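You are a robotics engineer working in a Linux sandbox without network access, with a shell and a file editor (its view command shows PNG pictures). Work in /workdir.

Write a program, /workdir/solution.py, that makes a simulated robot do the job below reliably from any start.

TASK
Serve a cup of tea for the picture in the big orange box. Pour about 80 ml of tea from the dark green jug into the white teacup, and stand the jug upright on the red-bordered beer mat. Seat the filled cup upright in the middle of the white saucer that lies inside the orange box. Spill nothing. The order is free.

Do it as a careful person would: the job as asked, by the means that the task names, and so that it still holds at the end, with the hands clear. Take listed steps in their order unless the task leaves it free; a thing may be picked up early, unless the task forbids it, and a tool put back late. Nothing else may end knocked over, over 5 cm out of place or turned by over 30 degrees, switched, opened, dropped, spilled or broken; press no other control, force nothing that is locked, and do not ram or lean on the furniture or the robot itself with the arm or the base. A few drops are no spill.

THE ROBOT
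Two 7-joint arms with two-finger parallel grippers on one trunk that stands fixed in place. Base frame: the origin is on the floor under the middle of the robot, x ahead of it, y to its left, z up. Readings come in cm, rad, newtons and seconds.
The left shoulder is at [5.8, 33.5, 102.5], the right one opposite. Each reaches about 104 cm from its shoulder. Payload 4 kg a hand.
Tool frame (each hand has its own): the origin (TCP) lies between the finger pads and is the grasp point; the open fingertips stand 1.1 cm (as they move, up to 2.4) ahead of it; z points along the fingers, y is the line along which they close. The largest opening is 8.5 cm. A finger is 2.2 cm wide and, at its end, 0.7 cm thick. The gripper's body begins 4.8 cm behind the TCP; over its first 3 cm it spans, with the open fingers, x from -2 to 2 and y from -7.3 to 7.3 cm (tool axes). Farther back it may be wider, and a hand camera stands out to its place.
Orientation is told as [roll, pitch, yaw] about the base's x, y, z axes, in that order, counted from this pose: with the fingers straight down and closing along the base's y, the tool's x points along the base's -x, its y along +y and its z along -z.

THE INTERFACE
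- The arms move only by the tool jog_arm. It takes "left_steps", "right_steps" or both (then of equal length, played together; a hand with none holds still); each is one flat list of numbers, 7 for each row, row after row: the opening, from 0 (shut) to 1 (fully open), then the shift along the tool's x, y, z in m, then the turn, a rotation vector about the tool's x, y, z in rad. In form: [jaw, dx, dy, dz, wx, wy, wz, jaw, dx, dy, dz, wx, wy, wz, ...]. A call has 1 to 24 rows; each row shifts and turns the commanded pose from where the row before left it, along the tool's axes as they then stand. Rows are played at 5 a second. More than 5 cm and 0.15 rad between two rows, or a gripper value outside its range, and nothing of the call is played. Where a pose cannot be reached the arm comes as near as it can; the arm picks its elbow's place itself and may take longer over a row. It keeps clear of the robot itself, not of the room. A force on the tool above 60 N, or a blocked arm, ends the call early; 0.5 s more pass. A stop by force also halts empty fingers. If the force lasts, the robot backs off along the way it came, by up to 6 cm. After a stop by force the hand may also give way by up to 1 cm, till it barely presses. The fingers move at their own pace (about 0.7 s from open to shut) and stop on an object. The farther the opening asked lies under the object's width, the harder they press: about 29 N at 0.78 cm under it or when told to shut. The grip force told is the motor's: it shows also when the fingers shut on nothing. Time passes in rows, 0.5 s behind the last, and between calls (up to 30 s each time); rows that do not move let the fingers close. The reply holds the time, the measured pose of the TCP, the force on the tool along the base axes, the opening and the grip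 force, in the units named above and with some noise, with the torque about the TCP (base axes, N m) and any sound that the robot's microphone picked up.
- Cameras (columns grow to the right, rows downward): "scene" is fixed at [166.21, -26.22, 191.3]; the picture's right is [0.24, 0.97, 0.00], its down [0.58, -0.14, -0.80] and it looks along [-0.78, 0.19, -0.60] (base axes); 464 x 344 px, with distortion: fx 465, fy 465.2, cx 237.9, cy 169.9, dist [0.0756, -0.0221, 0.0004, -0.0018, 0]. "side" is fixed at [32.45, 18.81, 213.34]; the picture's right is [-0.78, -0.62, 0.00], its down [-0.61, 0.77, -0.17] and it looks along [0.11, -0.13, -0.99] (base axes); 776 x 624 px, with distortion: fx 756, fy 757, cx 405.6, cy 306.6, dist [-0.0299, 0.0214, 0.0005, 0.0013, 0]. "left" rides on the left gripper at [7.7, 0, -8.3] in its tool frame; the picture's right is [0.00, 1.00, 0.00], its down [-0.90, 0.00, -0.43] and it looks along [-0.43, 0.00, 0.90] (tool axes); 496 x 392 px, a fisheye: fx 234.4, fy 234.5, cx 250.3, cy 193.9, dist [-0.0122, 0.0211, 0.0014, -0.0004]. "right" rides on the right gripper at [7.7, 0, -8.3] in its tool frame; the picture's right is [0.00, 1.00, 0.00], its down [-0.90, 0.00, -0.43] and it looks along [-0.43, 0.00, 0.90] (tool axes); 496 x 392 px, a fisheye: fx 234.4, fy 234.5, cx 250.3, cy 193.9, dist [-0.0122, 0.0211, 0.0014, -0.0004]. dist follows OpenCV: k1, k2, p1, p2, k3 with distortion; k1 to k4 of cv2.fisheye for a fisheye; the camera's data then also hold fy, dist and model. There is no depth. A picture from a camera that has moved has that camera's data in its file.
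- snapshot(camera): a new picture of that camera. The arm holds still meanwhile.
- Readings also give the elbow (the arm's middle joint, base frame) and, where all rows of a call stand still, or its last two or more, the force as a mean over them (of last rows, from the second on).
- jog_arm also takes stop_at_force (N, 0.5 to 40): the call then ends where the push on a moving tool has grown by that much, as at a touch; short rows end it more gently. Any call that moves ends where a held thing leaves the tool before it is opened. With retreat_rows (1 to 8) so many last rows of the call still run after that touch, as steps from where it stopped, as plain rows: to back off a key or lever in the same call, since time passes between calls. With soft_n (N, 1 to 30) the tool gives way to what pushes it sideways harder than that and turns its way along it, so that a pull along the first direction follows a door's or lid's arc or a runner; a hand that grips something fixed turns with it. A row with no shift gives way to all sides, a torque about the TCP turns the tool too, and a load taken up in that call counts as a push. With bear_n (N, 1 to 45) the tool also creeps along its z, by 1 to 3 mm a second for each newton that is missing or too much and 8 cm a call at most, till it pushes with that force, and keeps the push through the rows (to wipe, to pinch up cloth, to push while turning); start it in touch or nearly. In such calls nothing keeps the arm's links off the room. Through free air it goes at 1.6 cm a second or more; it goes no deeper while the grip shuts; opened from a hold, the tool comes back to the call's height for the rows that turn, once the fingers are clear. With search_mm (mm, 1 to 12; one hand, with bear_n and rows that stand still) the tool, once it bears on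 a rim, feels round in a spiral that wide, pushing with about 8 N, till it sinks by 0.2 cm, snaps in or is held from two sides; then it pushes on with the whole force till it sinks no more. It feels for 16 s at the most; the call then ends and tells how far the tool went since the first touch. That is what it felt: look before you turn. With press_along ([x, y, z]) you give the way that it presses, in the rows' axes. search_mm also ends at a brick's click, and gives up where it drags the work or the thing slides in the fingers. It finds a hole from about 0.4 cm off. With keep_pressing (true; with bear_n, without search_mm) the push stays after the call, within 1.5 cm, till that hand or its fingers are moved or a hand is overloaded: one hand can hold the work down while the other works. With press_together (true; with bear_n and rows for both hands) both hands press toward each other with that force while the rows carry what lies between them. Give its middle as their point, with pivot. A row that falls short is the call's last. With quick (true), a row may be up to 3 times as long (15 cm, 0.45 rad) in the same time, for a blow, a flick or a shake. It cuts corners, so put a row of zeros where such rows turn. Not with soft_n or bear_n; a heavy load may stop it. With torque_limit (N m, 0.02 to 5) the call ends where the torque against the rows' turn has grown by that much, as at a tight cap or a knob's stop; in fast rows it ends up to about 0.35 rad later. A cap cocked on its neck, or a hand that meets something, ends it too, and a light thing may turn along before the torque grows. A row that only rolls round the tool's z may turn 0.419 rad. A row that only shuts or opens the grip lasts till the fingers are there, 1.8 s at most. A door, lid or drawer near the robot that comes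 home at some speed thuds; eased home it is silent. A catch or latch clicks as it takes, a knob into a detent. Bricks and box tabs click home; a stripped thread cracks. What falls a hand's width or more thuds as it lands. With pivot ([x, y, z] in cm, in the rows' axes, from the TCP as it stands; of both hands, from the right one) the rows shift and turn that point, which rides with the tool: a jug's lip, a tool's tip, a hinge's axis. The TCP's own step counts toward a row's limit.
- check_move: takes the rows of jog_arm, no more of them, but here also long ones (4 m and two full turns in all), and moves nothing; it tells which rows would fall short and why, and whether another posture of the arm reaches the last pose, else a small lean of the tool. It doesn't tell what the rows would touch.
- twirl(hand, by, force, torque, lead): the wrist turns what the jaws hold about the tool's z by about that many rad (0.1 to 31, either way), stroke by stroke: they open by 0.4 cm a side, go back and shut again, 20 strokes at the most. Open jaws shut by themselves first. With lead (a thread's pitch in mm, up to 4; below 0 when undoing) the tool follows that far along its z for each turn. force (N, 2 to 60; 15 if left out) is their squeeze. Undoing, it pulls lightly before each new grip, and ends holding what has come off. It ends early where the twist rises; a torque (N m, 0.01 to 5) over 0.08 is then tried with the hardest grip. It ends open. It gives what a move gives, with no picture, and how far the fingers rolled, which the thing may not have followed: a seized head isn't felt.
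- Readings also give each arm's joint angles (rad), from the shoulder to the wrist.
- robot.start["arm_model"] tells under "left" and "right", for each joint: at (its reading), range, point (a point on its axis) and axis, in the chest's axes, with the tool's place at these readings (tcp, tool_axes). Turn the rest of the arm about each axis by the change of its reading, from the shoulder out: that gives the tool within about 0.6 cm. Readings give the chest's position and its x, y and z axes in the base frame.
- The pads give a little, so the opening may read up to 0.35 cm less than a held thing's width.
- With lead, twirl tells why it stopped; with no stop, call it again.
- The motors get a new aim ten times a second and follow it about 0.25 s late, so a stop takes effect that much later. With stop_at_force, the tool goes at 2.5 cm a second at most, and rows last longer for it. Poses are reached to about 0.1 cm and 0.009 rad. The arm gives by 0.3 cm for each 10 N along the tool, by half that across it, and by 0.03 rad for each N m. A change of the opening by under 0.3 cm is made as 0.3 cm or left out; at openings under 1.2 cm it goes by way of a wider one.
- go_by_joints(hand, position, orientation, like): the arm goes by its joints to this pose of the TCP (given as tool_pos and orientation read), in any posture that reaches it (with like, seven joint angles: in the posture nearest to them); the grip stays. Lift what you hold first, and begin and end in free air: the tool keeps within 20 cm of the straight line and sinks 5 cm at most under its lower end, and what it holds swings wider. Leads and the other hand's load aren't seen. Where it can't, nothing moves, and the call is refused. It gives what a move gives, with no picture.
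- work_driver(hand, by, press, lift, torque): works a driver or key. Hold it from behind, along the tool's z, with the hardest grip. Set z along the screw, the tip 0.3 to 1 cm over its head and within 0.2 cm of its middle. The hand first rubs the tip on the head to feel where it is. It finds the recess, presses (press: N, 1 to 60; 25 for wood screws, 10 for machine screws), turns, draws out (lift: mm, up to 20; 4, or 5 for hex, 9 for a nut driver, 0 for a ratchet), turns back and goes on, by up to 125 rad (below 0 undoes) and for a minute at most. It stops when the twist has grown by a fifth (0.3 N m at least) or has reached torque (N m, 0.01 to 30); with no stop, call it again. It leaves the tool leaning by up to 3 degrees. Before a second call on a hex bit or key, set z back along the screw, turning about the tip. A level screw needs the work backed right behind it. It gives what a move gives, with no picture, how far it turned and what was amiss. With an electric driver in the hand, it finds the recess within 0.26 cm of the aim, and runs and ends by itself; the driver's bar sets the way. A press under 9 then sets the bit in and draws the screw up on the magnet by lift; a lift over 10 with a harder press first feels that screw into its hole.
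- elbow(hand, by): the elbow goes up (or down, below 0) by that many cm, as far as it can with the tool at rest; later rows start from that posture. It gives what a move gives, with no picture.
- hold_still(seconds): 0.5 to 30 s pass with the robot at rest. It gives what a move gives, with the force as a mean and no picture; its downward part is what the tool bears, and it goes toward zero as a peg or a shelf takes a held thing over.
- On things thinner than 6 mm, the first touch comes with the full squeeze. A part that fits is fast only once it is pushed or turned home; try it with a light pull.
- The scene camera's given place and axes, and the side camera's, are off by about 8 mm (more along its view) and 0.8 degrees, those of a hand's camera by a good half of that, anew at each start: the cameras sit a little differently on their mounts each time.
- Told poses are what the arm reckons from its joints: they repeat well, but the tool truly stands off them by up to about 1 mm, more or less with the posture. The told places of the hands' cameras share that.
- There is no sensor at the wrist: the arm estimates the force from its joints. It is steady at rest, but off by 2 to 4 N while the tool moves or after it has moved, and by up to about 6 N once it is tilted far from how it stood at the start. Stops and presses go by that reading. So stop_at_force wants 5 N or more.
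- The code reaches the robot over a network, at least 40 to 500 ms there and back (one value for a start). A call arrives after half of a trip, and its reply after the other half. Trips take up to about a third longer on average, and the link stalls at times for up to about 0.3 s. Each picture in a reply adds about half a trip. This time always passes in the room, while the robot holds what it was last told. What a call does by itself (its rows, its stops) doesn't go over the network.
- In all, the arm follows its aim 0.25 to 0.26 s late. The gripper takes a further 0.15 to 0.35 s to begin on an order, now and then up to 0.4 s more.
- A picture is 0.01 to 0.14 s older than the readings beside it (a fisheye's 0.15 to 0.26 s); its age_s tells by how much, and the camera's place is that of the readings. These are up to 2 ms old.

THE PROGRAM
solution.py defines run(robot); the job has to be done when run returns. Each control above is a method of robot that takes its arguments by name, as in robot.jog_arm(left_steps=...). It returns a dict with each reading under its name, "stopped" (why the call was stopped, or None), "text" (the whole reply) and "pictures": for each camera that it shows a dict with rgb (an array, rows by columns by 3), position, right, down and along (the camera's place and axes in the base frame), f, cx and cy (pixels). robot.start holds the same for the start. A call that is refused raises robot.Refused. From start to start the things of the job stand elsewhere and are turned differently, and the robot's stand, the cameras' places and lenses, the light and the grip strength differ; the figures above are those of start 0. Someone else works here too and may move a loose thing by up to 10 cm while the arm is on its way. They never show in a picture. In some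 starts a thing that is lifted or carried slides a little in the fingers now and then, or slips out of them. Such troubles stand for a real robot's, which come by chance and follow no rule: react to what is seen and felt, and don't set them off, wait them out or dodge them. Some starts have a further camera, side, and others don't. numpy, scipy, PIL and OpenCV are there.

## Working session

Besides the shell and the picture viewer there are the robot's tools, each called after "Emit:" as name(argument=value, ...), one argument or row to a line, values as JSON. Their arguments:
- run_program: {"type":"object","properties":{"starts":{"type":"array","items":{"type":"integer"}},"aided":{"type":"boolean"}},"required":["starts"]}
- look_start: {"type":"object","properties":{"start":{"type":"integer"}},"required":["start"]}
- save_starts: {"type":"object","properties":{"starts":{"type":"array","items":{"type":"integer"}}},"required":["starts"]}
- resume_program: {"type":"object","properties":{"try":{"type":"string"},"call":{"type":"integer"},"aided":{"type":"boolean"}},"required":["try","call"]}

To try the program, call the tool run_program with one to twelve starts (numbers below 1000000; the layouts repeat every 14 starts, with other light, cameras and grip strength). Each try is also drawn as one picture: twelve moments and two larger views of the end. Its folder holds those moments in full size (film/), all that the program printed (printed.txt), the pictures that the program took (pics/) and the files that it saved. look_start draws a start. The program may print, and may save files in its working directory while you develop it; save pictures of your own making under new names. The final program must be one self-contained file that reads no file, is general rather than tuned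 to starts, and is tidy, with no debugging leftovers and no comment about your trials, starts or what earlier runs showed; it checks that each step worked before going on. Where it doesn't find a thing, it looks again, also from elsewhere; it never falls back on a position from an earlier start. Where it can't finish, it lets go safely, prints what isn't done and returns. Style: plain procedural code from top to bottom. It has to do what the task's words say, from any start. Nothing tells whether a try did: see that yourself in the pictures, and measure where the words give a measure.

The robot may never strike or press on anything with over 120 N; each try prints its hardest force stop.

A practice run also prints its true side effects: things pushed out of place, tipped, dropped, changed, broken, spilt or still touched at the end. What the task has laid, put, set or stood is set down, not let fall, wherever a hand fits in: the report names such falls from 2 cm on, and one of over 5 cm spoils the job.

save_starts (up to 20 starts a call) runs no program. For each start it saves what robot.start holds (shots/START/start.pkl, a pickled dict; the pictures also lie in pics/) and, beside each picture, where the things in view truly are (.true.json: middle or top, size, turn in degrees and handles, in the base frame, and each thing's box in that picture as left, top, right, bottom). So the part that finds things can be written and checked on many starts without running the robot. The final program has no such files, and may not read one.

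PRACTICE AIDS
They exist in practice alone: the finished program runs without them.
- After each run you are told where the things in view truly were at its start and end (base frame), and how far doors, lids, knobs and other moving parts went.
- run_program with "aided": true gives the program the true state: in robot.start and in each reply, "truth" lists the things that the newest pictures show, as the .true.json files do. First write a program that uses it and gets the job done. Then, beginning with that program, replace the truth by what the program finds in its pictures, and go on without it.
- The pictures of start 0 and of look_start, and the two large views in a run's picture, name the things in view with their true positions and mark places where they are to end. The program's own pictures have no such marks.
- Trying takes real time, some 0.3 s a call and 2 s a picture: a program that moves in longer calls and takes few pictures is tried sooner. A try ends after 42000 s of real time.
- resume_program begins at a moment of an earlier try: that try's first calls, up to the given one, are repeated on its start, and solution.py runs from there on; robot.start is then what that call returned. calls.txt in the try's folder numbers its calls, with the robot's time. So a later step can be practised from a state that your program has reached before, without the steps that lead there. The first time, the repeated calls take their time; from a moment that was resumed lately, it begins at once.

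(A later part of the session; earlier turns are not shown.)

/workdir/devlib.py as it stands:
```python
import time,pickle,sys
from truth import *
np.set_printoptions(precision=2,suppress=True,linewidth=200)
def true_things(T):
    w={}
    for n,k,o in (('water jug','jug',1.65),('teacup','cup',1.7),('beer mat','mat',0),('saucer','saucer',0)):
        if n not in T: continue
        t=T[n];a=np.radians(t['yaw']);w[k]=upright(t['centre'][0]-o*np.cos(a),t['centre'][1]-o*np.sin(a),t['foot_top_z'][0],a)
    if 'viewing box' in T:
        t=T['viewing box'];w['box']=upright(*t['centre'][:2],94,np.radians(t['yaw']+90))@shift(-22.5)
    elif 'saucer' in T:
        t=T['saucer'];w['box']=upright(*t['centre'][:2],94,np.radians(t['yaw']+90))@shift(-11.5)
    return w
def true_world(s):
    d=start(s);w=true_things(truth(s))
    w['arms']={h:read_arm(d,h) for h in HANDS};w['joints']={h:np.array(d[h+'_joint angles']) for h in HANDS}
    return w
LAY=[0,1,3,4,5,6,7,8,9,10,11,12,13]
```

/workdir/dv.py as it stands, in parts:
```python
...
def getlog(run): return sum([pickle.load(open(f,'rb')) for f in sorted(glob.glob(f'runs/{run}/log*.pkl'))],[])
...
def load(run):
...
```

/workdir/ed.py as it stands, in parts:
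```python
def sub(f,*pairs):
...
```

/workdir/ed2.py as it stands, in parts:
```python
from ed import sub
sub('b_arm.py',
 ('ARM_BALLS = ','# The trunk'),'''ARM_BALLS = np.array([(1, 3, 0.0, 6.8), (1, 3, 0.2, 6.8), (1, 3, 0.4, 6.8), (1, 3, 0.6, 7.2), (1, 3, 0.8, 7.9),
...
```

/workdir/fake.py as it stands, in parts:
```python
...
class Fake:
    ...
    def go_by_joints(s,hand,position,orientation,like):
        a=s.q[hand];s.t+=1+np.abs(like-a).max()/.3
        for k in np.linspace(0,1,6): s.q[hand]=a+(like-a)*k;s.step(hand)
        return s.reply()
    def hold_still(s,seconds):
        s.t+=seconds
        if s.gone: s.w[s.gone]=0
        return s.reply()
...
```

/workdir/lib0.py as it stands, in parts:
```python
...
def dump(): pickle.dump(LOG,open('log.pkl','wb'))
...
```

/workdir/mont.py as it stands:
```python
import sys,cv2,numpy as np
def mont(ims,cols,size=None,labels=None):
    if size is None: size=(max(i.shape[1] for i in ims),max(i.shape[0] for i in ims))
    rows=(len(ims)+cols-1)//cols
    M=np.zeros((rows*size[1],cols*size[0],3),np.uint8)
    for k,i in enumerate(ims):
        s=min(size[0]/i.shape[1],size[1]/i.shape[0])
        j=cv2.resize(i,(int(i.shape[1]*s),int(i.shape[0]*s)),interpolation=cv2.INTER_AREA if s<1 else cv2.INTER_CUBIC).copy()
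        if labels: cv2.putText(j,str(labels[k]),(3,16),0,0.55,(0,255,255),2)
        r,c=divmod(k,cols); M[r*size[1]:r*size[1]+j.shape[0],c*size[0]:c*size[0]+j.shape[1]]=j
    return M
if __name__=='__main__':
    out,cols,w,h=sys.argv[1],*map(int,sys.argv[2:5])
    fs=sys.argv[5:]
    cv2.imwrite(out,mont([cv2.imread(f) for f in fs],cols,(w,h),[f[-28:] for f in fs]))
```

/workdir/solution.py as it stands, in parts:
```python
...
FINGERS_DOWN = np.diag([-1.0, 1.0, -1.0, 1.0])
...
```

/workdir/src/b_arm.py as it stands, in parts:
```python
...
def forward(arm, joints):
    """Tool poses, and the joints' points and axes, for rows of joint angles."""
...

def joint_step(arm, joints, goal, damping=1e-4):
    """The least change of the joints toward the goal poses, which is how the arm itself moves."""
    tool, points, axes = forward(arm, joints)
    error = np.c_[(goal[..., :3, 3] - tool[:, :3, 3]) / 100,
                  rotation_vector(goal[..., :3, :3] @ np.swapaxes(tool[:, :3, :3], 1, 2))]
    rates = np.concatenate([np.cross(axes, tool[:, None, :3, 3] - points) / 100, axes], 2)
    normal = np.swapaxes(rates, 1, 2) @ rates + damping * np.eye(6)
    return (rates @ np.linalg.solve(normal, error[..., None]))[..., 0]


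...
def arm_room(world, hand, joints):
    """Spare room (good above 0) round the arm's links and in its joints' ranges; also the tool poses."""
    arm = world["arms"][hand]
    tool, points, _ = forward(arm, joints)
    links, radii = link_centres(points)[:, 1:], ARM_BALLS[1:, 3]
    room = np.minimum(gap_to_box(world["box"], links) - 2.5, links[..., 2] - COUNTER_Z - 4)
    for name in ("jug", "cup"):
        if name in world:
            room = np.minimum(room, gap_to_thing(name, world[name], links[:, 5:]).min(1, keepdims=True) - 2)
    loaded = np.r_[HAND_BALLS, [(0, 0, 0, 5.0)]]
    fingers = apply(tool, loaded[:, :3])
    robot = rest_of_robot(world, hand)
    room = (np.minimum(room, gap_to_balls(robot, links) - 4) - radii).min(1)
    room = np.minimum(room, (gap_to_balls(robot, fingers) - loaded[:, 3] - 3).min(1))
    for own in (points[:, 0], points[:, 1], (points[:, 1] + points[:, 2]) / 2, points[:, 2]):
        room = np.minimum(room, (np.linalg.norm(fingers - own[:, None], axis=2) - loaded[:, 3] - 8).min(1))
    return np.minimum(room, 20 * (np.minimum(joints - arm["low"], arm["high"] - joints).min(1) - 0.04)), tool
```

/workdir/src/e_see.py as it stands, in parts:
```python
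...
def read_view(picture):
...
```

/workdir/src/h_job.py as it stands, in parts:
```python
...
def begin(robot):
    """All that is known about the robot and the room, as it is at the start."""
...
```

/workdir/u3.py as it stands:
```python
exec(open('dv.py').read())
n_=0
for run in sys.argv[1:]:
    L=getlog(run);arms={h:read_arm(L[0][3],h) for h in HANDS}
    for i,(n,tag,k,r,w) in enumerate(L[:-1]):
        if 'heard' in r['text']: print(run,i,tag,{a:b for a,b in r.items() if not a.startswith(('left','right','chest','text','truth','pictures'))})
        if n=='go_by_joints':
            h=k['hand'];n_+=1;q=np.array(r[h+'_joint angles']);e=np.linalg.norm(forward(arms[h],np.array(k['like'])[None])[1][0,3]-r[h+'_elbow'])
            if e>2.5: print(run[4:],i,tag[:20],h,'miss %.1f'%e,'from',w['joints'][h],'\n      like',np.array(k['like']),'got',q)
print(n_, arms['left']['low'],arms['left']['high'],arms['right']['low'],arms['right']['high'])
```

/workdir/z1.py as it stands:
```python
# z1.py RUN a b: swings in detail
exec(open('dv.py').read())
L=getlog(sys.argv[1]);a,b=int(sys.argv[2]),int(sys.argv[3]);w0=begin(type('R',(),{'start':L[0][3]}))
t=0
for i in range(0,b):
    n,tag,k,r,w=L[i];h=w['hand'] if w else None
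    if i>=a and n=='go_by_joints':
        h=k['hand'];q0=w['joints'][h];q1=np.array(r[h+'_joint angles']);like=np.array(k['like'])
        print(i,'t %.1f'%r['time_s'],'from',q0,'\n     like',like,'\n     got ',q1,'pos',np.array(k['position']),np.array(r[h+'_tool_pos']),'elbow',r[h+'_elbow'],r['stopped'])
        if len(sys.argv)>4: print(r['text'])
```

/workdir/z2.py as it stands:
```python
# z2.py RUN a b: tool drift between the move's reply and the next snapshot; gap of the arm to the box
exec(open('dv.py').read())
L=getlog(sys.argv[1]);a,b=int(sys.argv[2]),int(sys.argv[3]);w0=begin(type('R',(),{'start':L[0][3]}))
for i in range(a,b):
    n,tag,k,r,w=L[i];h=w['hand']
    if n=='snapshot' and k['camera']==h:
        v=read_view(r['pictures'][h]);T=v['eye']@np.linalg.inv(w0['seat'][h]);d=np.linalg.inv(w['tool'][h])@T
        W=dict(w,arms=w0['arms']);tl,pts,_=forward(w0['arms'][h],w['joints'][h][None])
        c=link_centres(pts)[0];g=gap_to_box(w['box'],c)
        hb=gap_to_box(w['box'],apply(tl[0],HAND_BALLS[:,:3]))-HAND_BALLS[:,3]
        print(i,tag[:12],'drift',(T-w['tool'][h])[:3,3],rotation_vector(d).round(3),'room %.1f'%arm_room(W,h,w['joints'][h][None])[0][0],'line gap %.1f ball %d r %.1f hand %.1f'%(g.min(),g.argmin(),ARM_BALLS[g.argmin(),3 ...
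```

```bash
cd /workdir && cat > z3.py <<'E'
# z3.py RUNS: end error of each move and drift before next snapshot vs joint 6
exec(open('dv.py').read())
out=[]
for run in sys.argv[1:]:
    try: L=getlog(run);w0=begin(type('R',(),{'start':L[0][3]}))
    except Exception as e: print(run,'skip');continue
    for i,(n,tag,k,r,w) in enumerate(L[:-1]):
        if n=='go_by_joints' and not r['stopped']:
            h=k['hand'];e=np.linalg.norm(np.array(k['position'])-r[h+'_tool_pos']);q=np.array(r[h+'_joint angles']);q0=w['joints'][h]
            out.append((run,i,tag[:14],e,q0,q,(w['held'] or {}).get('thing')))
pickle.dump(out,open('/tmp/z3.pkl','wb'))
E
OMP_NUM_THREADS=1 timeout 570 python z3.py $(ls runs | grep -E '^02[13]_'); python - <<'E'
import pickle,numpy as np
np.set_printoptions(precision=2,suppress=True)
o=pickle.load(open('/tmp/z3.pkl','rb'));print(len(o))
for x in sorted(o,key=lambda x:-x[3])[:22]: print(x[0][4:],x[1],x[2],'%.2f'%x[3],x[4][[1,5]],x[5],x[6])
print('near 0')
for x in sorted(o,key=lambda x:abs(x[5][5]))[:22]: print(x[0][4:],x[1],x[2],'%.2f'%x[3],x[4][[1,5]],x[5],x[6])
E
```

```text
2410
start249 171 carry/swing 0.37 [ 0.08 -0.26] [ 0.75  0.18 -0.48  1.97  1.48  0.03 -1.4 ] cup
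start228 698 survey/look_at 0.26 [-0.09  1.09] [-1.76  0.03  0.17  0.83 -0.75  0.94  1.09] None
start228 345 survey/look_at 0.23 [-0.1   1.18] [-2.45  0.1  -0.78  0.64  0.3   0.92  0.4 ] None
start246 26 survey/look_at 0.22 [-0.27  0.85] [-0.21 -0.23 -0.48  0.7   0.27  0.94 -1.1 ] None
start246 25 survey/look_at 0.22 [-0.24  1.04] [-0.42 -0.27 -0.51  0.56  0.41  0.85 -0.96] None
start228 299 survey/look_at 0.22 [-0.18  1.22] [-2.43  0.24 -0.2   0.55 -0.82  1.06  0.92] None
start228 781 survey/look_at 0.20 [-0.14  1.2 ] [-2.56  0.37  0.29  0.61 -0.52  0.88  0.45] None
start228 353 survey/look_at 0.20 [0.3  0.77] [-1.95 -0.12 -1.07  0.7   0.09  1.21  1.  ] None
start228 572 survey/look_at 0.19 [0.61 0.52] [-2.44  0.24  0.25  0.84 -0.21  0.36  1.72] None
start228 352 survey/look_at 0.19 [0.74 0.35] [-2.4   0.3  -1.    0.72  0.36  0.77  0.93] None
start228 567 survey/look_at 0.19 [0.27 1.31] [-2.48  0.6  -0.15  0.85 -0.53  1.28  1.03] None
start237 198 take_turn/park 0.18 [-0.58  0.96] [-2.2  -0.47 -0.47  0.84 -0.05  1.21 -0.05] None
start224 292 survey/look_at 0.18 [0.38 1.52] [ 0.41  0.52  0.14  0.69 -0.08  1.46  0.03] None
start228 614 survey/look_at 0.18 [0.37 1.14] [-2.46  0.1   0.36  0.55 -0.61  1.02  0.05] None
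start224 21 survey/look_at 0.18 [0.23 0.73] [ 0.79  0.42 -0.36  1.44  0.85  0.57 -0.92] None
start247 232 look_back/look 0.17 [-0.43  0.77] [ 0.03 -0.54 -0.54  0.69  0.84  0.59 -0.82] None
start249 174 carry/swing 0.17 [0.18 0.03] [ 0.91  0.32 -0.38  1.78  1.41  0.24 -1.42] cup
start228 295 survey/look_at 0.17 [-0.33  1.81] [-0.97 -0.21 -0.48  1.26 -0.44  1.5   0.  ] None
start230 19 survey/look_at 0.17 [-0.17  0.84] [ 0.6   0.07 -0.12  0.65  0.69  1.08 -1.01] None
start228 651 survey/look_at 0.17 [-0.07  1.04] [-2.48  0.21  0.17  0.59 -0.3   1.42  0.65] None
start228 785 survey/look_at 0.16 [0.6  1.28] [-2.52  0.81 -0.14  0.82 -0.71  0.87  1.01] None
start228 307 survey/look_at 0.16 [-0.01  0.77] [-1.2  -0.1  -0.39  0.81 -0.01  0.96  0.2 ] None
near 0
start239 12 survey/look_at 0.09 [ 0.08 -0.25] [-0.84  0.01  1.33  1.6   1.57 -0.    0.77] None
start247 44 pick/travel/sw 0.07 [-0.17  0.16] [-0.   -0.2  -0.83  1.82  1.41  0.01 -1.59] None
start234 65 take_turn/park 0.03 [0.29 0.52] [ 1.32  0.18  0.41  0.75  0.53  0.02 -1.61] None
start233 38 pick/travel/sw 0.06 [-0.04 -0.48] [-0.5  -0.11 -0.99  1.4   1.   -0.02 -0.31] None
start249 171 carry/swing 0.37 [ 0.08 -0.26] [ 0.75  0.18 -0.48  1.97  1.48  0.03 -1.4 ] cup
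start238 221 pick/travel/sw 0.12 [0.05 0.14] [ 0.31  0.08 -0.99  0.88  1.1   0.03 -0.35] None
start247 81 pick/travel/sw 0.06 [-0.18 -0.34] [-1.53 -0.22  0.25  2.13  0.91 -0.04 -0.08] None
start250 25 survey/look_at 0.05 [-0.42  0.24] [ 1.53 -0.44  0.35  0.96  1.31 -0.04 -2.29] None
start233 36 pick/travel/sw 0.07 [-0.03  0.68] [ 0.48 -0.03 -0.33  1.76  0.91  0.09 -1.02] None
start250 26 survey/look_at 0.04 [-0.44 -0.04] [ 1.43 -0.32  0.28  1.04  1.24  0.11 -2.23] None
start249 133 pick/travel/sw 0.04 [0.39 0.41] [-0.13  0.42 -0.61  0.93  1.28  0.12  0.42] None
start236 174 survey/look_at 0.07 [ 0.1  -0.46] [ 0.38 -0.01  0.02  1.11 -1.17  0.13  1.  ] None
start247 45 pick/travel/sw 0.09 [-0.2   0.01] [ 0.1  -0.23 -0.73  1.65  1.75 -0.13 -1.82] None
start238 220 pick/travel/sw 0.03 [0.02 0.23] [ 0.11  0.05 -0.9   0.91  1.08  0.14 -0.38] None
start238 222 pick/travel/sw 0.05 [0.08 0.03] [ 0.36  0.14 -0.85  1.02  1.04  0.15 -0.48] None
start234 25 take_turn/park 0.10 [0.28 0.5 ] [ 0.84  0.01 -0.29  1.95  0.55  0.15 -1.02] None
start247 43 pick/travel/sw 0.03 [-0.1   0.53] [-0.12 -0.17 -0.94  2.    1.32  0.16 -1.62] None
start231 27 pick/travel/sw 0.10 [-0.07  0.43] [ 1.11 -0.34  0.06  1.45  0.66  0.17 -1.08] None
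start249 134 pick/travel/sw 0.06 [0.42 0.12] [-0.2   0.44 -0.59  1.08  1.46 -0.19  0.16] None
start228 573 survey/look_at 0.09 [0.24 0.36] [-2.24 -0.13 -0.1   0.53 -0.1   0.22  1.36] None
start237 330 survey/look_at 0.07 [-0.39  0.36] [-0.41 -0.26  0.3   1.49  0.64 -0.22  0.83] None
start236 119 pick/travel/sw 0.07 [-0.5   0.91] [ 0.78 -0.35  1.16  1.81 -1.1   0.22  1.59] None
```

```bash
cd /workdir; cat devrun.py; cat build.sh; OMP_NUM_THREADS=1 python - <<'E'
exec(open('dv.py').read())
L=getlog('023_start249')
K=[L[i][2] for i in (168,171,174)]
open('solution.py','w').write('''import numpy as np
K=%r
def show(tag,r):
    print(tag,r['time_s'],r['left_tool_pos'],r['left_orientation'],r['left_contact_force'],r['left_ft_torque'],r['left_joint angles'],r['left_width'],r['stopped'],r.get('heard'))
def run(robot):
    show('start',robot.hold_still(seconds=0.5))
    show('go',robot.go_by_joints(**K[1]))
    for i in range(6): show('still',robot.hold_still(seconds=0.5))
    robot.snapshot(camera='left')
    show('go',robot.go_by_joints(**K[2]))
    for i in range(2): show('still',robot.hold_still(seconds=0.5))
    robot.snapshot(camera='left')
'''%K)
E
```

```text
import pickle,sys,time,traceback,builtins
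np.set_printoptions(precision=2,suppress=True,linewidth=200)
LOG=[];TRUE={};WORLD=[None];T0=time.time()
def true_things(T):
    w={}
    for n,k,o in (('water jug','jug',1.65),('teacup','cup',1.7),('beer mat','mat',0),('saucer','saucer',0)):
        if n not in T: continue
        t=T[n];a=np.radians(t['yaw']);w[k]=upright(t['centre'][0]-o*np.cos(a),t['centre'][1]-o*np.sin(a),t['foot_top_z'][0],a)
    return w
def state(w):
    if w is None: return {}
    return {k:(dict(v) if isinstance(v,dict) else set(v) if isinstance(v,set) else v) for k,v in w.items() if k not in ('arms','box_views','visited','watch')}
class Spy:
    def __init__(s,robot): s.r=robot;s.start=robot.start;s.Refused=robot.Refused;s.note('start','',{},robot.start,{})
    def note(s,n,tag,k,r,w):
        LOG.append((n,tag,k,r,w))
        for t in r.get('truth') or []: TRUE[t['name']]=t
        extra=[l for l in r['text'].split('\n') if not l.startswith(('left_','right_','chest','time','left joints allow','right joints allow'))]
        if n in('jog_arm','go_by_joints') and (extra or r['stopped']) and not (r['stopped'] and 'set_down' in tag and 'force' in r['stopped']): print('   [%d %s]'%(len(LOG)-1,tag),'; '.join(x[:70] for x in extra))
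    def __getattr__(s,n):
        def f(**k):
            fr=sys._getframe(1);tags=[]
            while fr and fr.f_code.co_name!='run': tags.append(fr.f_code.co_name);fr=fr.f_back
            tag='/'.join(t for t in tags[::-1] if t not in ('hand_view','look','play','glide','do_job','main_run','work'));w=state(WORLD[0])
            try: r=getattr(s.r,n)(**k)
            except s.Refused as e:
                print('   REFUSED [%d]'%len(LOG),tag,str(e)[:80],w['joints'][w['hand']],np.array(k.get('like',[])));raise
            s.note(n,tag,k,r,w);return r
        return f
main_run=run;_begin=begin
def begin(robot): WORLD[0]=_begin(robot);return WORLD[0]
def run(robot):
    try: main_run(Spy(robot))
    except Exception: traceback.print_exc(file=sys.stdout)
    finally:
        LOG.append(('end','',{},{},state(WORLD[0])));[pickle.dump(LOG[k:k+100],open('log%02d.pkl'%(k//100),'wb')) for k in range(0,len(LOG),100)]
        print('calls',len(LOG),'pics',sum(l[0]=='snapshot' for l in LOG),'real %.0f'%(time.time()-T0))
#!/bin/sh
cd /workdir
python - "$@" <<'P'
import glob,sys
s='\n\n\n'.join(open(f).read().strip('\n') for f in sorted(glob.glob('src/[a-y]_*.py')))+'\n'
if 'final' not in sys.argv: s+=open('devrun.py').read()
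open('solution.py','w').write(s);compile(s,'solution.py','exec');print(s.count('\n'),'lines')
P
```

Emit:
resume_program(
  try="023_start249",
  call=168,
)

```text
start 249: the program ran to its end; ended at 278 s after 13 calls; force stops 0; side effects: spilled 69 ml or g; teacup is still touched; something was spilt; picture: runs/024_start249/film.png
truly, at the start (base frame, cm): water jug middle [58.0, 14.7, 98.3], turned -168.0 degrees; teacup middle [41.1, 3.9, 97.1], turned -77.0 degrees; beer mat middle [55.6, 3.6, 94.1], turned -29.0 degrees; saucer middle [45.8, -35.0, 101.6], turned -90.0 degrees; viewing box middle [56.8, -35.0, 116.4], turned -90.0 degrees
truly, at the end (base frame, cm): water jug middle [56.9, 4.5, 98.5], turned 39.0 degrees; teacup middle [34.9, -28.4, 109.8], turned -31.0 degrees; beer mat middle [55.6, 3.6, 94.1], turned -29.0 degrees; saucer middle [45.8, -35.0, 101.6], turned -90.0 degrees; viewing box middle [56.8, -35.0, 116.4], turned -90.0 degrees
start 265.6 [22.85, -17.83, 110.56] [0.0, 1.012, 1.697] [1.6, 1.8, 0.1] [0.2, 0.39, 0.02] [0.468, 0.084, -0.637, 2.094, 1.595, -0.26, -1.367] 8.0 None None
go 267.3 [27.34, -22.03, 110.62] [-0.004, 1.004, 1.897] [-0.4, 1.6, -5.9] [-0.03, 0.13, 0.15] [0.749, 0.183, -0.485, 1.97, 1.482, 0.033, -1.4] 8.0 None None
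still 268.4 [27.88, -22.24, 113.01] [-0.028, 1.047, 1.878] [4.5, 1.9, 23.5] [1.96, 1.1, -0.21] [0.735, 0.162, -0.487, 1.95, 1.48, 0.024, -1.391] 8.0 None None
still 269.5 [28.13, -22.51, 110.17] [0.023, 0.998, 1.934] [7.7, -10.4, -15.1] [-0.37, 0.44, -0.32] [0.777, 0.199, -0.445, 1.958, 1.515, 0.03, -1.447] 8.0 None None
still 270.6 [26.9, -22.0, 111.14] [-0.004, 1.014, 1.885] [-4.5, 1.9, 0.9] [0.2, 0.1, 0.42] [0.709, 0.185, -0.532, 1.965, 1.435, 0.033, -1.342] 8.0 None None
still 271.8 [28.77, -22.45, 112.03] [0.002, 1.03, 1.925] [14.0, -2.5, 3.1] [0.53, 1.02, -0.97] [0.768, 0.176, -0.443, 1.948, 1.515, 0.028, -1.445] 8.0 None None
still 272.9 [26.31, -21.83, 108.62] [0.018, 0.969, 1.899] [-12.7, 3.7, -34.2] [-2.21, -1.15, 0.9] [0.731, 0.208, -0.524, 1.986, 1.447, 0.044, -1.363] 8.0 None None
still 274.0 [28.89, -22.3, 114.09] [-0.028, 1.066, 1.897] [12.6, 4.6, 33.4] [2.23, 1.61, -1.1] [0.742, 0.152, -0.461, 1.937, 1.496, 0.021, -1.415] 8.0 None None
go 275.7 [33.17, -26.97, 111.12] [0.004, 1.012, 2.089] [1.5, 1.2, -1.9] [0.11, 0.27, 0.05] [0.894, 0.326, -0.405, 1.768, 1.396, 0.26, -1.403] 8.0 None None
still 276.8 [33.23, -26.92, 111.06] [0.004, 1.012, 2.088] [2.3, 1.3, 1.7] [0.18, 0.43, -0.23] [0.894, 0.326, -0.403, 1.772, 1.405, 0.257, -1.41] 8.0 None None
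still 277.9 [33.23, -26.92, 111.06] [0.003, 1.012, 2.089] [2.2, 1.2, 1.7] [0.17, 0.42, -0.23] [0.894, 0.326, -0.403, 1.772, 1.405, 0.257, -1.41] 8.0 None None
```

```bash
cd /workdir; cat > z4.py <<'E'
# z4.py RUNS: least singular value at each rest posture, and drift
exec(open('dv.py').read())
def sig(arm,q):
    tool,points,axes=forward(arm,np.atleast_2d(q));J=np.concatenate([np.cross(axes,tool[:,None,:3,3]-points)/100,axes],2)
    return np.linalg.svd(J,compute_uv=False)[:,-1]
if __name__=='__main__' and len(sys.argv)>1:
  out=[]
  for run in sys.argv[1:]:
    try: L=getlog(run);w0=begin(type('R',(),{'start':L[0][3]}))
    except Exception as e: print(run,'skip');continue
    for i,(n,tag,k,r,w) in enumerate(L[1:-1],1):
        h=w['hand']
        if n=='snapshot' and k['camera']==h:
            T=read_view(r['pictures'][h])['eye']@np.linalg.inv(w0['seat'][h]);e=np.linalg.norm((T-w['tool'][h])[:3,3]);q=w['joints'][h]
        elif n=='go_by_joints':
            h=k['hand'];e=np.linalg.norm(np.array(k['position'])-r[h+'_tool_pos']);q=np.array(r[h+'_joint angles'])
        else: continue
        out.append((run,i,n[:4]+' '+tag[:14],e,sig(w0['arms'][h],q)[0],q,(w['held'] or {}).get('thing')))
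  pickle.dump(out,open('/tmp/z4.pkl','wb'))
E
OMP_NUM_THREADS=1 timeout 570 python z4.py $(ls runs | grep -E '^02[13]_'); python - <<'E'
import pickle,numpy as np
np.set_printoptions(precision=2,suppress=True)
o=pickle.load(open('/tmp/z4.pkl','rb'));print(len(o))
for held in (1,0):
  s=sorted([x for x in o if bool(x[6])==held],key=lambda x:x[4])
  print(np.percentile([x[4]*100 for x in s],[1,5,25,50,75]))
  for x in s[:18]: print(x[0][4:],x[1],x[2],'e %.2f sig %.3f'%x[3:5],x[5],x[6])
E
```

```text
3859
[ 5.08  8.78 13.59 16.34 18.11]
start249 171 go_b carry/swing e 0.37 sig 0.007 [ 0.75  0.18 -0.48  1.97  1.48  0.03 -1.4 ] cup
start249 173 snap carry/look_rou e 0.53 sig 0.007 [ 0.75  0.18 -0.48  1.97  1.48  0.03 -1.4 ] cup
start246 97 snap pour e 0.05 sig 0.028 [ 1.47 -0.11  1.62  2.06  0.87  0.97  1.21] jug
start246 94 snap pour e 0.09 sig 0.038 [ 1.46 -0.14  1.61  2.03  0.84  0.99  1.24] jug
start234 207 snap carry/look_rou e 0.08 sig 0.040 [ 1.06  1.   -0.01  0.29  0.53  1.29 -0.78] cup
start224 97 snap carry/look_rou e 0.05 sig 0.043 [-0.05  1.11 -0.58  0.29  0.05  1.89  1.74] jug
start249 168 go_b carry/swing e 0.07 sig 0.044 [ 0.47  0.08 -0.64  2.09  1.59 -0.26 -1.37] cup
start249 170 snap carry/look_rou e 0.08 sig 0.044 [ 0.47  0.08 -0.64  2.09  1.59 -0.26 -1.37] cup
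start241 96 snap pour e 0.03 sig 0.046 [ 2.37 -0.17  1.68  2.16  1.15  1.05  0.66] jug
start241 99 snap pour e 0.12 sig 0.047 [ 2.43 -0.16  1.72  2.19  1.21  1.06  0.59] jug
start249 174 go_b carry/swing e 0.17 sig 0.048 [ 0.91  0.32 -0.38  1.78  1.41  0.24 -1.42] cup
start249 176 snap carry/look_rou e 0.05 sig 0.048 [ 0.91  0.32 -0.38  1.78  1.41  0.24 -1.42] cup
start237 284 snap pick e 0.06 sig 0.051 [ 0.35  0.1  -0.1   2.32  1.55  0.35 -1.92] cup
start246 91 snap pour e 0.03 sig 0.053 [ 1.43 -0.2   1.58  1.99  0.81  1.03  1.29] jug
start237 287 snap carry/look_rou e 0.07 sig 0.053 [ 0.34  0.07 -0.11  2.29  1.36  0.35 -1.72] cup
start234 165 snap pick e 0.08 sig 0.054 [ 0.75  0.2   0.08  2.19  1.43  0.33 -1.8 ] cup
start224 177 snap carry/look_rou e 0.08 sig 0.056 [-0.01  1.04  0.07  0.41 -0.61  1.87  1.83] jug
start242 395 snap carry/look_rou e 0.06 sig 0.056 [ 0.03 -0.01 -1.1   2.37  0.91  1.05 -2.19] cup
[ 2.87  5.9  10.82 14.24 17.3 ]
start239 12 go_b survey/look_at e 0.09 sig 0.000 [-0.84  0.01  1.33  1.6   1.57 -0.    0.77] None
start225 112 go_b pick/travel/sw e 0.06 sig 0.008 [ 0.14 -0.08  1.33  0.35 -0.43  1.89 -1.23] None
start251 6 go_b survey/look_at e 0.05 sig 0.011 [-1.58 -0.04 -1.41  0.95  0.18  1.55 -1.99] None
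start242 119 go_b pick/travel/sw e 0.07 sig 0.013 [ 0.59 -0.01  1.2   0.48  0.47  1.31 -1.31] None
start228 662 go_b survey/look_at e 0.03 sig 0.013 [-2.05  0.05 -1.65  0.92 -0.21  1.41 -0.15] None
start247 44 go_b pick/travel/sw e 0.07 sig 0.014 [-0.   -0.2  -0.83  1.82  1.41  0.01 -1.59] None
start228 387 go_b survey/look_at e 0.10 sig 0.015 [-0.84 -0.1  -0.99  0.45  0.26  0.73  0.1 ] None
start242 118 go_b pick/travel/sw e 0.03 sig 0.017 [ 0.59 -0.14  1.25  0.42  0.6   1.26 -1.29] None
start238 221 go_b pick/travel/sw e 0.12 sig 0.017 [ 0.31  0.08 -0.99  0.88  1.1   0.03 -0.35] None
start233 36 go_b pick/travel/sw e 0.07 sig 0.017 [ 0.48 -0.03 -0.33  1.76  0.91  0.09 -1.02] None
start228 835 go_b survey/look_at e 0.13 sig 0.019 [-2.39  0.07  1.25  0.5  -0.56  0.9   0.3 ] None
start228 556 go_b survey/look_at e 0.04 sig 0.020 [-0.99 -0.08 -1.44  1.07 -0.12  1.61 -0.7 ] None
start225 113 go_b pick/travel/sw e 0.08 sig 0.020 [ 0.69  0.19  1.26  0.33 -0.15  1.7  -1.46] None
start242 115 go_b pick/travel/sw e 0.03 sig 0.021 [-0.31 -0.14  0.96  0.43  0.53  1.08 -0.97] None
start236 174 go_b survey/look_at e 0.07 sig 0.022 [ 0.38 -0.01  0.02  1.11 -1.17  0.13  1.  ] None
start242 114 go_b pick/travel/sw e 0.08 sig 0.022 [-0.73 -0.08  0.82  0.47  0.43  1.01 -0.82] None
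start228 636 go_b survey/look_at e 0.10 sig 0.023 [-1.48 -0.09 -1.24  0.86  0.19  0.97 -0.12] None
start228 482 go_b survey/look_at e 0.07 sig 0.023 [-2.37 -0.09 -1.3   0.92 -0.18  0.9  -0.1 ] None
```

```bash
cd /workdir && cat > z5.py <<'E'
import sys;sys.argv=sys.argv[:1]
exec(open('z4.py').read())
L=getlog('023_start249');w0=begin(type('R',(),{'start':L[0][3]}))
def kw(h,q):
    tool=forward(w0['arms'][h],np.array(q)[None])[0][0]
    return dict(hand=h,position=tool[:3,3].tolist(),orientation=Rotation.from_matrix((tool@FINGERS_DOWN)[:3,:3]).as_euler('xyz').tolist(),like=list(map(float,q))),float(sig(w0['arms'][h],np.array(q))[0])
a,b=np.array(L[168][2]['like']),np.array(L[171][2]['like'])
K=[kw('right',q) for q in ([-2.4,-.2,.07,1.7,.5,1.3,0],[-2.4,-.2,.07,1.8,1.,.8,0],[-2.4,-.2,.07,1.9,1.4,.4,0],[-2.4,-.2,.07,1.97,1.48,.1,0],[-2.4,-.2,.07,1.97,1.48,.03,0],[-2.4,-.2,.07,1.9,1.4,.4,0])]
K+=[kw('left',a+(b-a)*s) for s in (.2,.35,.5,.65,.8)]
open('solution.py','w').write('''import numpy as np
K=%r
def run(robot):
    for k,s in K:
        h=k['hand'];r=robot.go_by_joints(**k);P=[r[h+'_tool_pos']];F=[r[h+'_contact_force']]
        for i in range(6 if s<.04 else 0):
            r=robot.hold_still(seconds=0.5);P.append(r[h+'_tool_pos']);F.append(r[h+'_contact_force'])
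        print(h,'sig %%.3f'%%s,r[h+'_joint angles'],np.linalg.norm(np.array(P)-k['position'],axis=1).round(2),np.linalg.norm(F,axis=1).round(0))
'''%K)
E
OMP_NUM_THREADS=1 python z5.py
```

```text
(no output)
```

Emit:
resume_program(
  try="023_start249",
  call=168,
)

```text
start 249: the program ran to its end; ended at 328 s after 53 calls; force stops 0; side effects: teacup is still touched; picture: runs/025_start249/film.png
truly, at the start (base frame, cm): water jug middle [58.0, 14.7, 98.3], turned -168.0 degrees; teacup middle [41.1, 3.9, 97.1], turned -77.0 degrees; beer mat middle [55.6, 3.6, 94.1], turned -29.0 degrees; saucer middle [45.8, -35.0, 101.6], turned -90.0 degrees; viewing box middle [56.8, -35.0, 116.4], turned -90.0 degrees
truly, at the end (base frame, cm): water jug middle [56.9, 4.5, 98.5], turned 39.0 degrees; teacup middle [28.1, -23.1, 109.8], turned -44.0 degrees; beer mat middle [55.6, 3.6, 94.1], turned -29.0 degrees; saucer middle [45.8, -35.0, 101.6], turned -90.0 degrees; viewing box middle [56.8, -35.0, 116.4], turned -90.0 degrees
right sig 0.196 [-2.41, -0.197, 0.061, 1.696, 0.497, 1.304, 0.003] [0.06] [5.]
right sig 0.145 [-2.389, -0.199, 0.077, 1.798, 1.0, 0.806, -0.005] [0.04] [3.]
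right sig 0.074 [-2.36, -0.199, 0.096, 1.899, 1.408, 0.419, -0.007] [0.04] [4.]
right sig 0.019 [-2.295, -0.204, 0.147, 1.97, 1.497, 0.136, -0.005] [0.04 0.03 0.03 0.03 0.03 0.03 0.03] [5. 5. 5. 5. 5. 5. 5.]
right sig 0.007 [-2.363, -0.201, 0.098, 1.97, 1.511, 0.04, -0.026] [0.07 0.07 0.07 0.07 0.07 0.07 0.07] [4. 4. 4. 4. 5. 4. 4.]
right sig 0.074 [-2.367, -0.202, 0.096, 1.904, 1.419, 0.408, -0.014] [0.07] [4.]
left sig 0.034 [0.49, 0.106, -0.642, 2.065, 1.614, -0.195, -1.414] [0.04 0.02 0.02 0.02 0.02 0.02 0.02] [4. 4. 4. 4. 4. 4. 4.]
left sig 0.027 [0.562, 0.117, -0.588, 2.049, 1.573, -0.154, -1.4] [0.06 0.04 0.04 0.04 0.04 0.04 0.04] [3. 1. 1. 1. 1. 1. 1.]
left sig 0.019 [0.579, 0.134, -0.59, 2.026, 1.606, -0.113, -1.447] [0.05 0.06 0.05 0.05 0.06 0.05 0.06] [2. 2. 2. 2. 2. 2. 2.]
left sig 0.012 [0.602, 0.152, -0.592, 2.007, 1.623, -0.059, -1.489] [0.08 0.04 0.04 0.04 0.04 0.04 0.04] [3. 2. 2. 3. 3. 2. 3.]
left sig 0.005 [0.572, 0.178, -0.656, 1.988, 1.63, 0.007, -1.508] [0.07 0.04 0.04 0.04 0.04 0.04 0.04] [1. 2. 2. 2. 2. 2. 2.]
```

```bash
cd /workdir && python - <<'E'
s=open('z5.py').read()
i=s.index("K=[kw('right'");j=s.index("open('solution.py'")
s=s[:i]+"""K=[]
for s in (.5,.65,.8,.9,1.6,1.4,1.25,1.1,1.0): K+=[kw('left',a+(b-a)*s),kw('left',a)]
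for d in ([0,0,0,0,-.3,0,.3],[0,0,0,0,-.15,0,.15],[0,0,0,0,.25,0,-.25],[0,0,0,0,.4,0,-.4]): K+=[kw('left',b+d),kw('left',a)]
"""+s[j:]
s=s.replace("6 if s<.04","5 if s<.042").replace("        print(h,","        if len(P)>1: print(h,")
open('z5.py','w').write(s)
E
OMP_NUM_THREADS=1 python z5.py
```

```text
(no output)
```

Emit:
resume_program(
  try="023_start249",
  call=168,
)

```text
start 249: the program ran to its end; ended at 386 s after 91 calls; force stops 0; side effects: spilled 70 ml or g; teacup is still touched; something was spilt; picture: runs/026_start249/film.png
truly, at the start (base frame, cm): water jug middle [58.0, 14.7, 98.3], turned -168.0 degrees; teacup middle [41.1, 3.9, 97.1], turned -77.0 degrees; beer mat middle [55.6, 3.6, 94.1], turned -29.0 degrees; saucer middle [45.8, -35.0, 101.6], turned -90.0 degrees; viewing box middle [56.8, -35.0, 116.4], turned -90.0 degrees
truly, at the end (base frame, cm): water jug middle [56.9, 4.5, 98.5], turned 39.0 degrees; teacup middle [24.0, -19.9, 109.2], turned -53.0 degrees; beer mat middle [55.6, 3.6, 94.1], turned -29.0 degrees; saucer middle [45.8, -35.0, 101.6], turned -90.0 degrees; viewing box middle [56.8, -35.0, 116.4], turned -90.0 degrees
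left sig 0.019 [0.593, 0.133, -0.572, 2.03, 1.559, -0.117, -1.4] [0.02 0.04 0.03 0.03 0.03 0.03] [2. 2. 2. 2. 2. 2.]
left sig 0.012 [0.613, 0.15, -0.579, 2.011, 1.518, -0.059, -1.384] [0.03 0.04 0.04 0.04 0.04 0.03] [2. 2. 2. 2. 2. 2.]
left sig 0.005 [0.642, 0.222, -0.602, 2.035, 1.55, -0.003, -1.433] [0.2  0.17 4.06 2.6  2.69 5.2 ] [ 3.  5. 39. 26. 42. 42.]
left sig 0.003 [0.798, 0.157, -0.405, 1.979, 1.384, -0.026, -1.29] [0.15 0.15 0.84 1.01 1.18 0.64] [ 5.  4. 10. 16. 20. 11.]
left sig 0.039 [0.866, 0.244, -0.438, 1.888, 1.436, 0.206, -1.435] [0.06 0.05 0.05 0.05 0.05 0.05] [0. 0. 0. 0. 0. 0.]
left sig 0.028 [0.822, 0.222, -0.457, 1.913, 1.435, 0.147, -1.41] [0.31 0.05 0.05 0.05 0.05 0.05] [3. 1. 1. 1. 1. 1.]
left sig 0.020 [0.789, 0.208, -0.475, 1.932, 1.443, 0.11, -1.395] [0.12 0.06 0.05 0.05 0.05 0.05] [3. 2. 2. 2. 2. 2.]
left sig 0.012 [0.763, 0.209, -0.483, 1.951, 1.627, 0.07, -1.566] [0.67 0.32 0.41 0.87 3.08 0.9 ] [ 6.  3. 12. 15. 36. 20.]
left sig 0.007 [0.744, 0.215, -0.508, 1.988, 1.473, 0.04, -1.395] [0.37 1.12 1.59 2.16 3.31 3.12] [ 5. 13. 15. 30. 37. 37.]
left sig 0.018 [0.73, 0.18, -0.501, 1.965, 1.279, 0.033, -1.197] [0.6  0.22 0.23 0.09 0.16 0.31] [7. 3. 4. 4. 1. 3.]
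left sig 0.012 [0.735, 0.15, -0.464, 1.939, 1.414, 0.012, -1.33] [0.83 0.85 1.18 2.31 2.79 3.42] [ 7. 18. 14. 22. 37. 40.]
left sig 0.009 [0.667, 0.216, -0.595, 1.993, 1.597, 0.059, -1.501] [0.81 1.43 3.19 1.08 1.63 3.12] [ 8. 10. 36. 15. 18. 38.]
left sig 0.015 [0.569, 0.236, -0.709, 1.988, 1.819, 0.101, -1.724] [0.32 0.29 0.65 1.81 3.51 2.34] [ 6.  4. 13. 21. 37. 36.]
```

```bash
cd /workdir; cat ed.py; python - <<'E'
from ed import sub
sub('b_arm.py','''def joint_step(arm''','''def rates_of(tool, points, axes):
    """How the tool shifts (in m) and turns as each joint turns."""
    return np.concatenate([np.cross(axes, tool[:, None, :3, 3] - points) / 100, axes], 2)


def joint_step(arm''','''    rates = np.concatenate([np.cross(axes, tool[:, None, :3, 3] - points) / 100, axes], 2)
    normal''','''    rates = rates_of(tool, points, axes)
    normal''','''round the arm's links and in its joints' ranges; also the tool poses."""
    arm = world["arms"][hand]
    tool, points, _ = forward(arm, joints)
''','''round the arm's links and in its joints' ranges; also the tool poses.

    There is no room near a singular posture, where the arm is unsteady.
    """
    arm = world["arms"][hand]
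    tool, points, axes = forward(arm, joints)
''','''    return np.minimum(room, 20 * (np.minimum(joints''','''    room = np.minimum(room, 130 * (np.linalg.svd(rates_of(tool, points, axes), compute_uv=False)[:, -1] - 0.033))
    return np.minimum(room, 20 * (np.minimum(joints''')
E
./build.sh; OMP_NUM_THREADS=1 python u3.py 023_start242 023_start251; cat runs/023_start242/printed.txt runs/023_start251/printed.txt | cut -c1-200; cat fake.py
```

```text
def sub(f,*pairs):
    s=open('src/'+f).read()
    for a,b in zip(pairs[::2],pairs[1::2]):
        if isinstance(a,tuple):
            i=s.index(a[0]);j=s.index(a[1],i) if a[1] else len(s);s=s[:i]+b+s[j:]
        else:
            assert s.count(a)==1,(f,a,s.count(a));s=s.replace(a,b)
    open('src/'+f,'w').write(s)
1666 lines
start242 292 carry/swing right miss 14.3 from [-0.4  -1.06  0.04  1.57  0.23  1.86 -0.1 ] 
      like [-0.56 -1.04  0.36  1.55  0.23  1.81  0.28] got [-0.94 -0.89  0.62  1.56 -0.03  1.77  0.74]
start242 417 carry/swing right miss 6.6 from [-0.26 -1.02  0.23  1.53 -0.01  1.87  0.29] 
      like [-0.42 -1.04  0.51  1.58  0.11  1.81  0.55] got [-0.58 -0.96  0.62  1.58  0.    1.8   0.76]
start251 265 carry/swing right miss 9.0 from [-0.44 -1.04  0.24  1.57  0.12  1.83  0.22] 
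      like [-0.46 -1.01  0.49  1.57  0.11  1.8   0.5 ] got [-0.69 -0.9   0.64  1.57 -0.04  1.79  0.8 ]
start251 353 look_back/look_at/tr right miss 19.2 from [-0.69 -1.04  0.56  1.78  0.32  1.49 -0.44] 
      like [-0.63 -0.99  0.48  1.42  0.37  1.64 -0.61] got [-1.13 -0.7   0.87  1.42 -0.2   1.6   0.01]
337 [-3.05 -2.2  -3.05  0.2  -3.05 -2.04 -3.05] [3.05 2.2  3.05 2.53 3.05 2.04 3.05] [-3.05 -2.2  -3.05  0.2  -3.05 -2.04 -3.05] [3.05 2.2  3.05 2.53 3.05 2.04 3.05]
The left hand is to move the jug.
The right hand is to pour the jug.
Trouble: the jug has slid in the fingers
The right hand is to pour the jug.
Trouble: the jug does not stand as it did
The right hand is to pour the jug.
Trouble: the jug has slid in the fingers
The right hand is to move the jug.
The right hand is to serve the cup.
Trouble: the right arm did not reach its posture: None
The right hand is to move the jug.
The right hand is to move the jug.
The right hand is to serve the cup.
Trouble: the right arm did not reach its posture: None
The right hand is to serve the cup.
Done, with about 82 ml of tea in the cup.
calls 526 pics 176 real 3742
The left hand is to move the cup.
The right hand is to move the jug.
The right hand is to pour the jug.
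The right hand is to serve the cup.
Trouble: the right arm did not reach its posture: None
The right hand is to serve the cup.
Trouble: the right arm did not reach its posture: None
Done, with about 79 ml of tea in the cup.
calls 358 pics 124 real 2948
# kinematic stand-in: fake.py PART NPARTS [noise]
exec(open('dv.py').read())
import builtins,os
SLIP=float(os.environ.get('SLIP',0))
class Fake:
    class Refused(Exception): pass
    def __init__(s,n):
        s.start=start(n);s.W=true_world(n);s.q=s.W['joints'];s.w={h:8.52 for h in HANDS};s.held=None;s.t=0;s.ml=0;s.low=9;s.gone=None;s.rng=np.random.default_rng(n)
    def tool(s,h): return forward(s.W['arms'][h],s.q[h][None])[0][0]
    def step(s,h):
        if s.held:
            s.W[s.held[0]]=s.tool(h)@s.held[1]
            if s.held[0]=='jug': s.ml=max(s.ml,215*(tilt_of(s.W['jug'])-.93))
        r=arm_room(s.W,h,s.q[h][None])[0][0];f=sys._getframe(2);tag=[]
        while f.f_code.co_name!='run': tag.append(f.f_code.co_name);f=f.f_back
        if r<s.low: s.low=r;s.where=('/'.join(tag[::-1][1:]),h,s.q[h].round(2),round(s.t))
    def reply(s,stop=None):
        r={'stopped':stop}
        for h in HANDS:
            t,p,_=forward(s.W['arms'][h],s.q[h][None]);r.update({h+'_tool_pos':t[0,:3,3],h+'_orientation':Rotation.from_matrix((t[0]@FINGERS_DOWN)[:3,:3]).as_euler('xyz'),h+'_joint angles':s.q[h],h+'_width':s.w[h],h+'_elbow':p[0,3]})
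        return r
    def jog_arm(s,**k):
        h='left' if 'left_steps' in k else 'right';t=s.tool(h);s.t+=.7
        for row in np.reshape(k[h+'_steps'],(-1,7)):
            assert np.linalg.norm(row[1:4])<=.05 and np.linalg.norm(row[4:])<=.15,row
            t=t@small_motion(np.r_[row[1:4]*100,row[4:]]);s.t+=.2;a=s.W['arms'][h]
            for _ in range(2): s.q[h]=np.clip(s.q[h]+joint_step(a,s.q[h][None],t[None])[0],a['low'],a['high'])
            if row[0]>.5: s.gone=None;s.w[h]=8.52
            if row[0]<.5 and not s.held and not s.gone:
                n=min(BALLS,key=lambda n:apart(s.W[n],t));s.held=n,np.linalg.inv(s.tool(h))@s.W[n];s.w[h]=6.5 if n=='jug' else 7.95
            if row[0]>.5 and s.held: P=s.W[s.held[0]];s.W[s.held[0]]=upright(*P[:2,3],101.2 if P[2,3]>99 else 94.2 if apart(P,s.W['mat'])<5 else 94,yaw_of(P));s.held=None;s.w[h]=8.52
            s.step(h)
            if s.held and 'stop_at_force' not in k and tilt_of(s.W[s.held[0]])<.05 and 95<s.W[s.held[0]][2,3]<98 and s.rng.random()<SLIP:
                P=s.W[s.held[0]];s.W[s.held[0]]=upright(*P[:2,3],94,yaw_of(P));s.held=None;s.gone=h;s.w[h]=6.7;return s.reply('left the tool')
            if s.held and 'stop_at_force' in k and s.W[s.held[0]][2,3]<(101.2 if s.W[s.held[0]][2,3]>99 else 94.1): return s.reply('force')
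        return s.reply()
    def go_by_joints(s,hand,position,orientation,like):
        a=s.q[hand];s.t+=1+np.abs(like-a).max()/.3
        for k in np.linspace(0,1,6): s.q[hand]=a+(like-a)*k;s.step(hand)
        return s.reply()
    def hold_still(s,seconds):
        s.t+=seconds
        if s.gone: s.w[s.gone]=0
        return s.reply()
N=float(sys.argv[3]) if len(sys.argv)>3 else .3
def look(robot,world,hand):
    robot.t+=1
    for n in THINGS:
        if n!=(world['held'] or {}).get('thing') and (n in world['lost'] or apart(robot.W[n],world['tool'][hand])<25):
            d=apart(robot.W[n],world['tool'][hand])+10;world[n]=shift(*robot.rng.normal(size=2)*N*min(d,40)/40)@robot.W[n];world['lost'].discard(n)
def locate_box(robot,world):
    world['box']=robot.W['box']@shift(*robot.rng.normal(size=2)*N);world['lost'].discard('box')
    for h in HANDS: draw_back(robot,world,h)
look_round=look
_travel=travel
def travel(r,w,h,g):
    try: _travel(r,w,h,g)
    except Trouble: pickle.dump((w,h,g),open('my/noway_%d_%d.pkl'%(n,time.time()),'wb'));raise
_jr=joint_route
def joint_route(w,h,g,sp):
    r=_jr(w,h,g,sp)
    if r and sp<1: print('{sp%.1f}'%sp)
    return r
_pick=pick
def pick(r,w,j):
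    g=j['plan']['grasp'];print('[h%d l%d r%.1f%s]'%(np.degrees(np.arctan2(g[1,2],g[0,2])),np.degrees(np.arccos(-g[2,2])),j['plan']['room'],'D'*('path' in j['plan'])));_pick(r,w,j)
def tea_in_cup(v,c): return R.ml
for n in (LAY[int(sys.argv[1])::int(sys.argv[2])] if len(sys.argv)<5 else map(int,sys.argv[4:])):
    R=Fake(n);out=[];print=lambda *a:out.append(' '.join(map(str,a)).replace('The ','').replace(' hand is to','').replace(' the',''));t0=time.time();run(R);print=builtins.print
    print(n,' | '.join(out),'t=%.0f cpu=%.0f low %.1f jug %.1f cup %.1f'%(R.t,time.time()-t0,R.low,apart(R.W['jug'],R.W['mat']),apart(R.W['cup'],R.W['saucer'])),R.where,flush=True)
```

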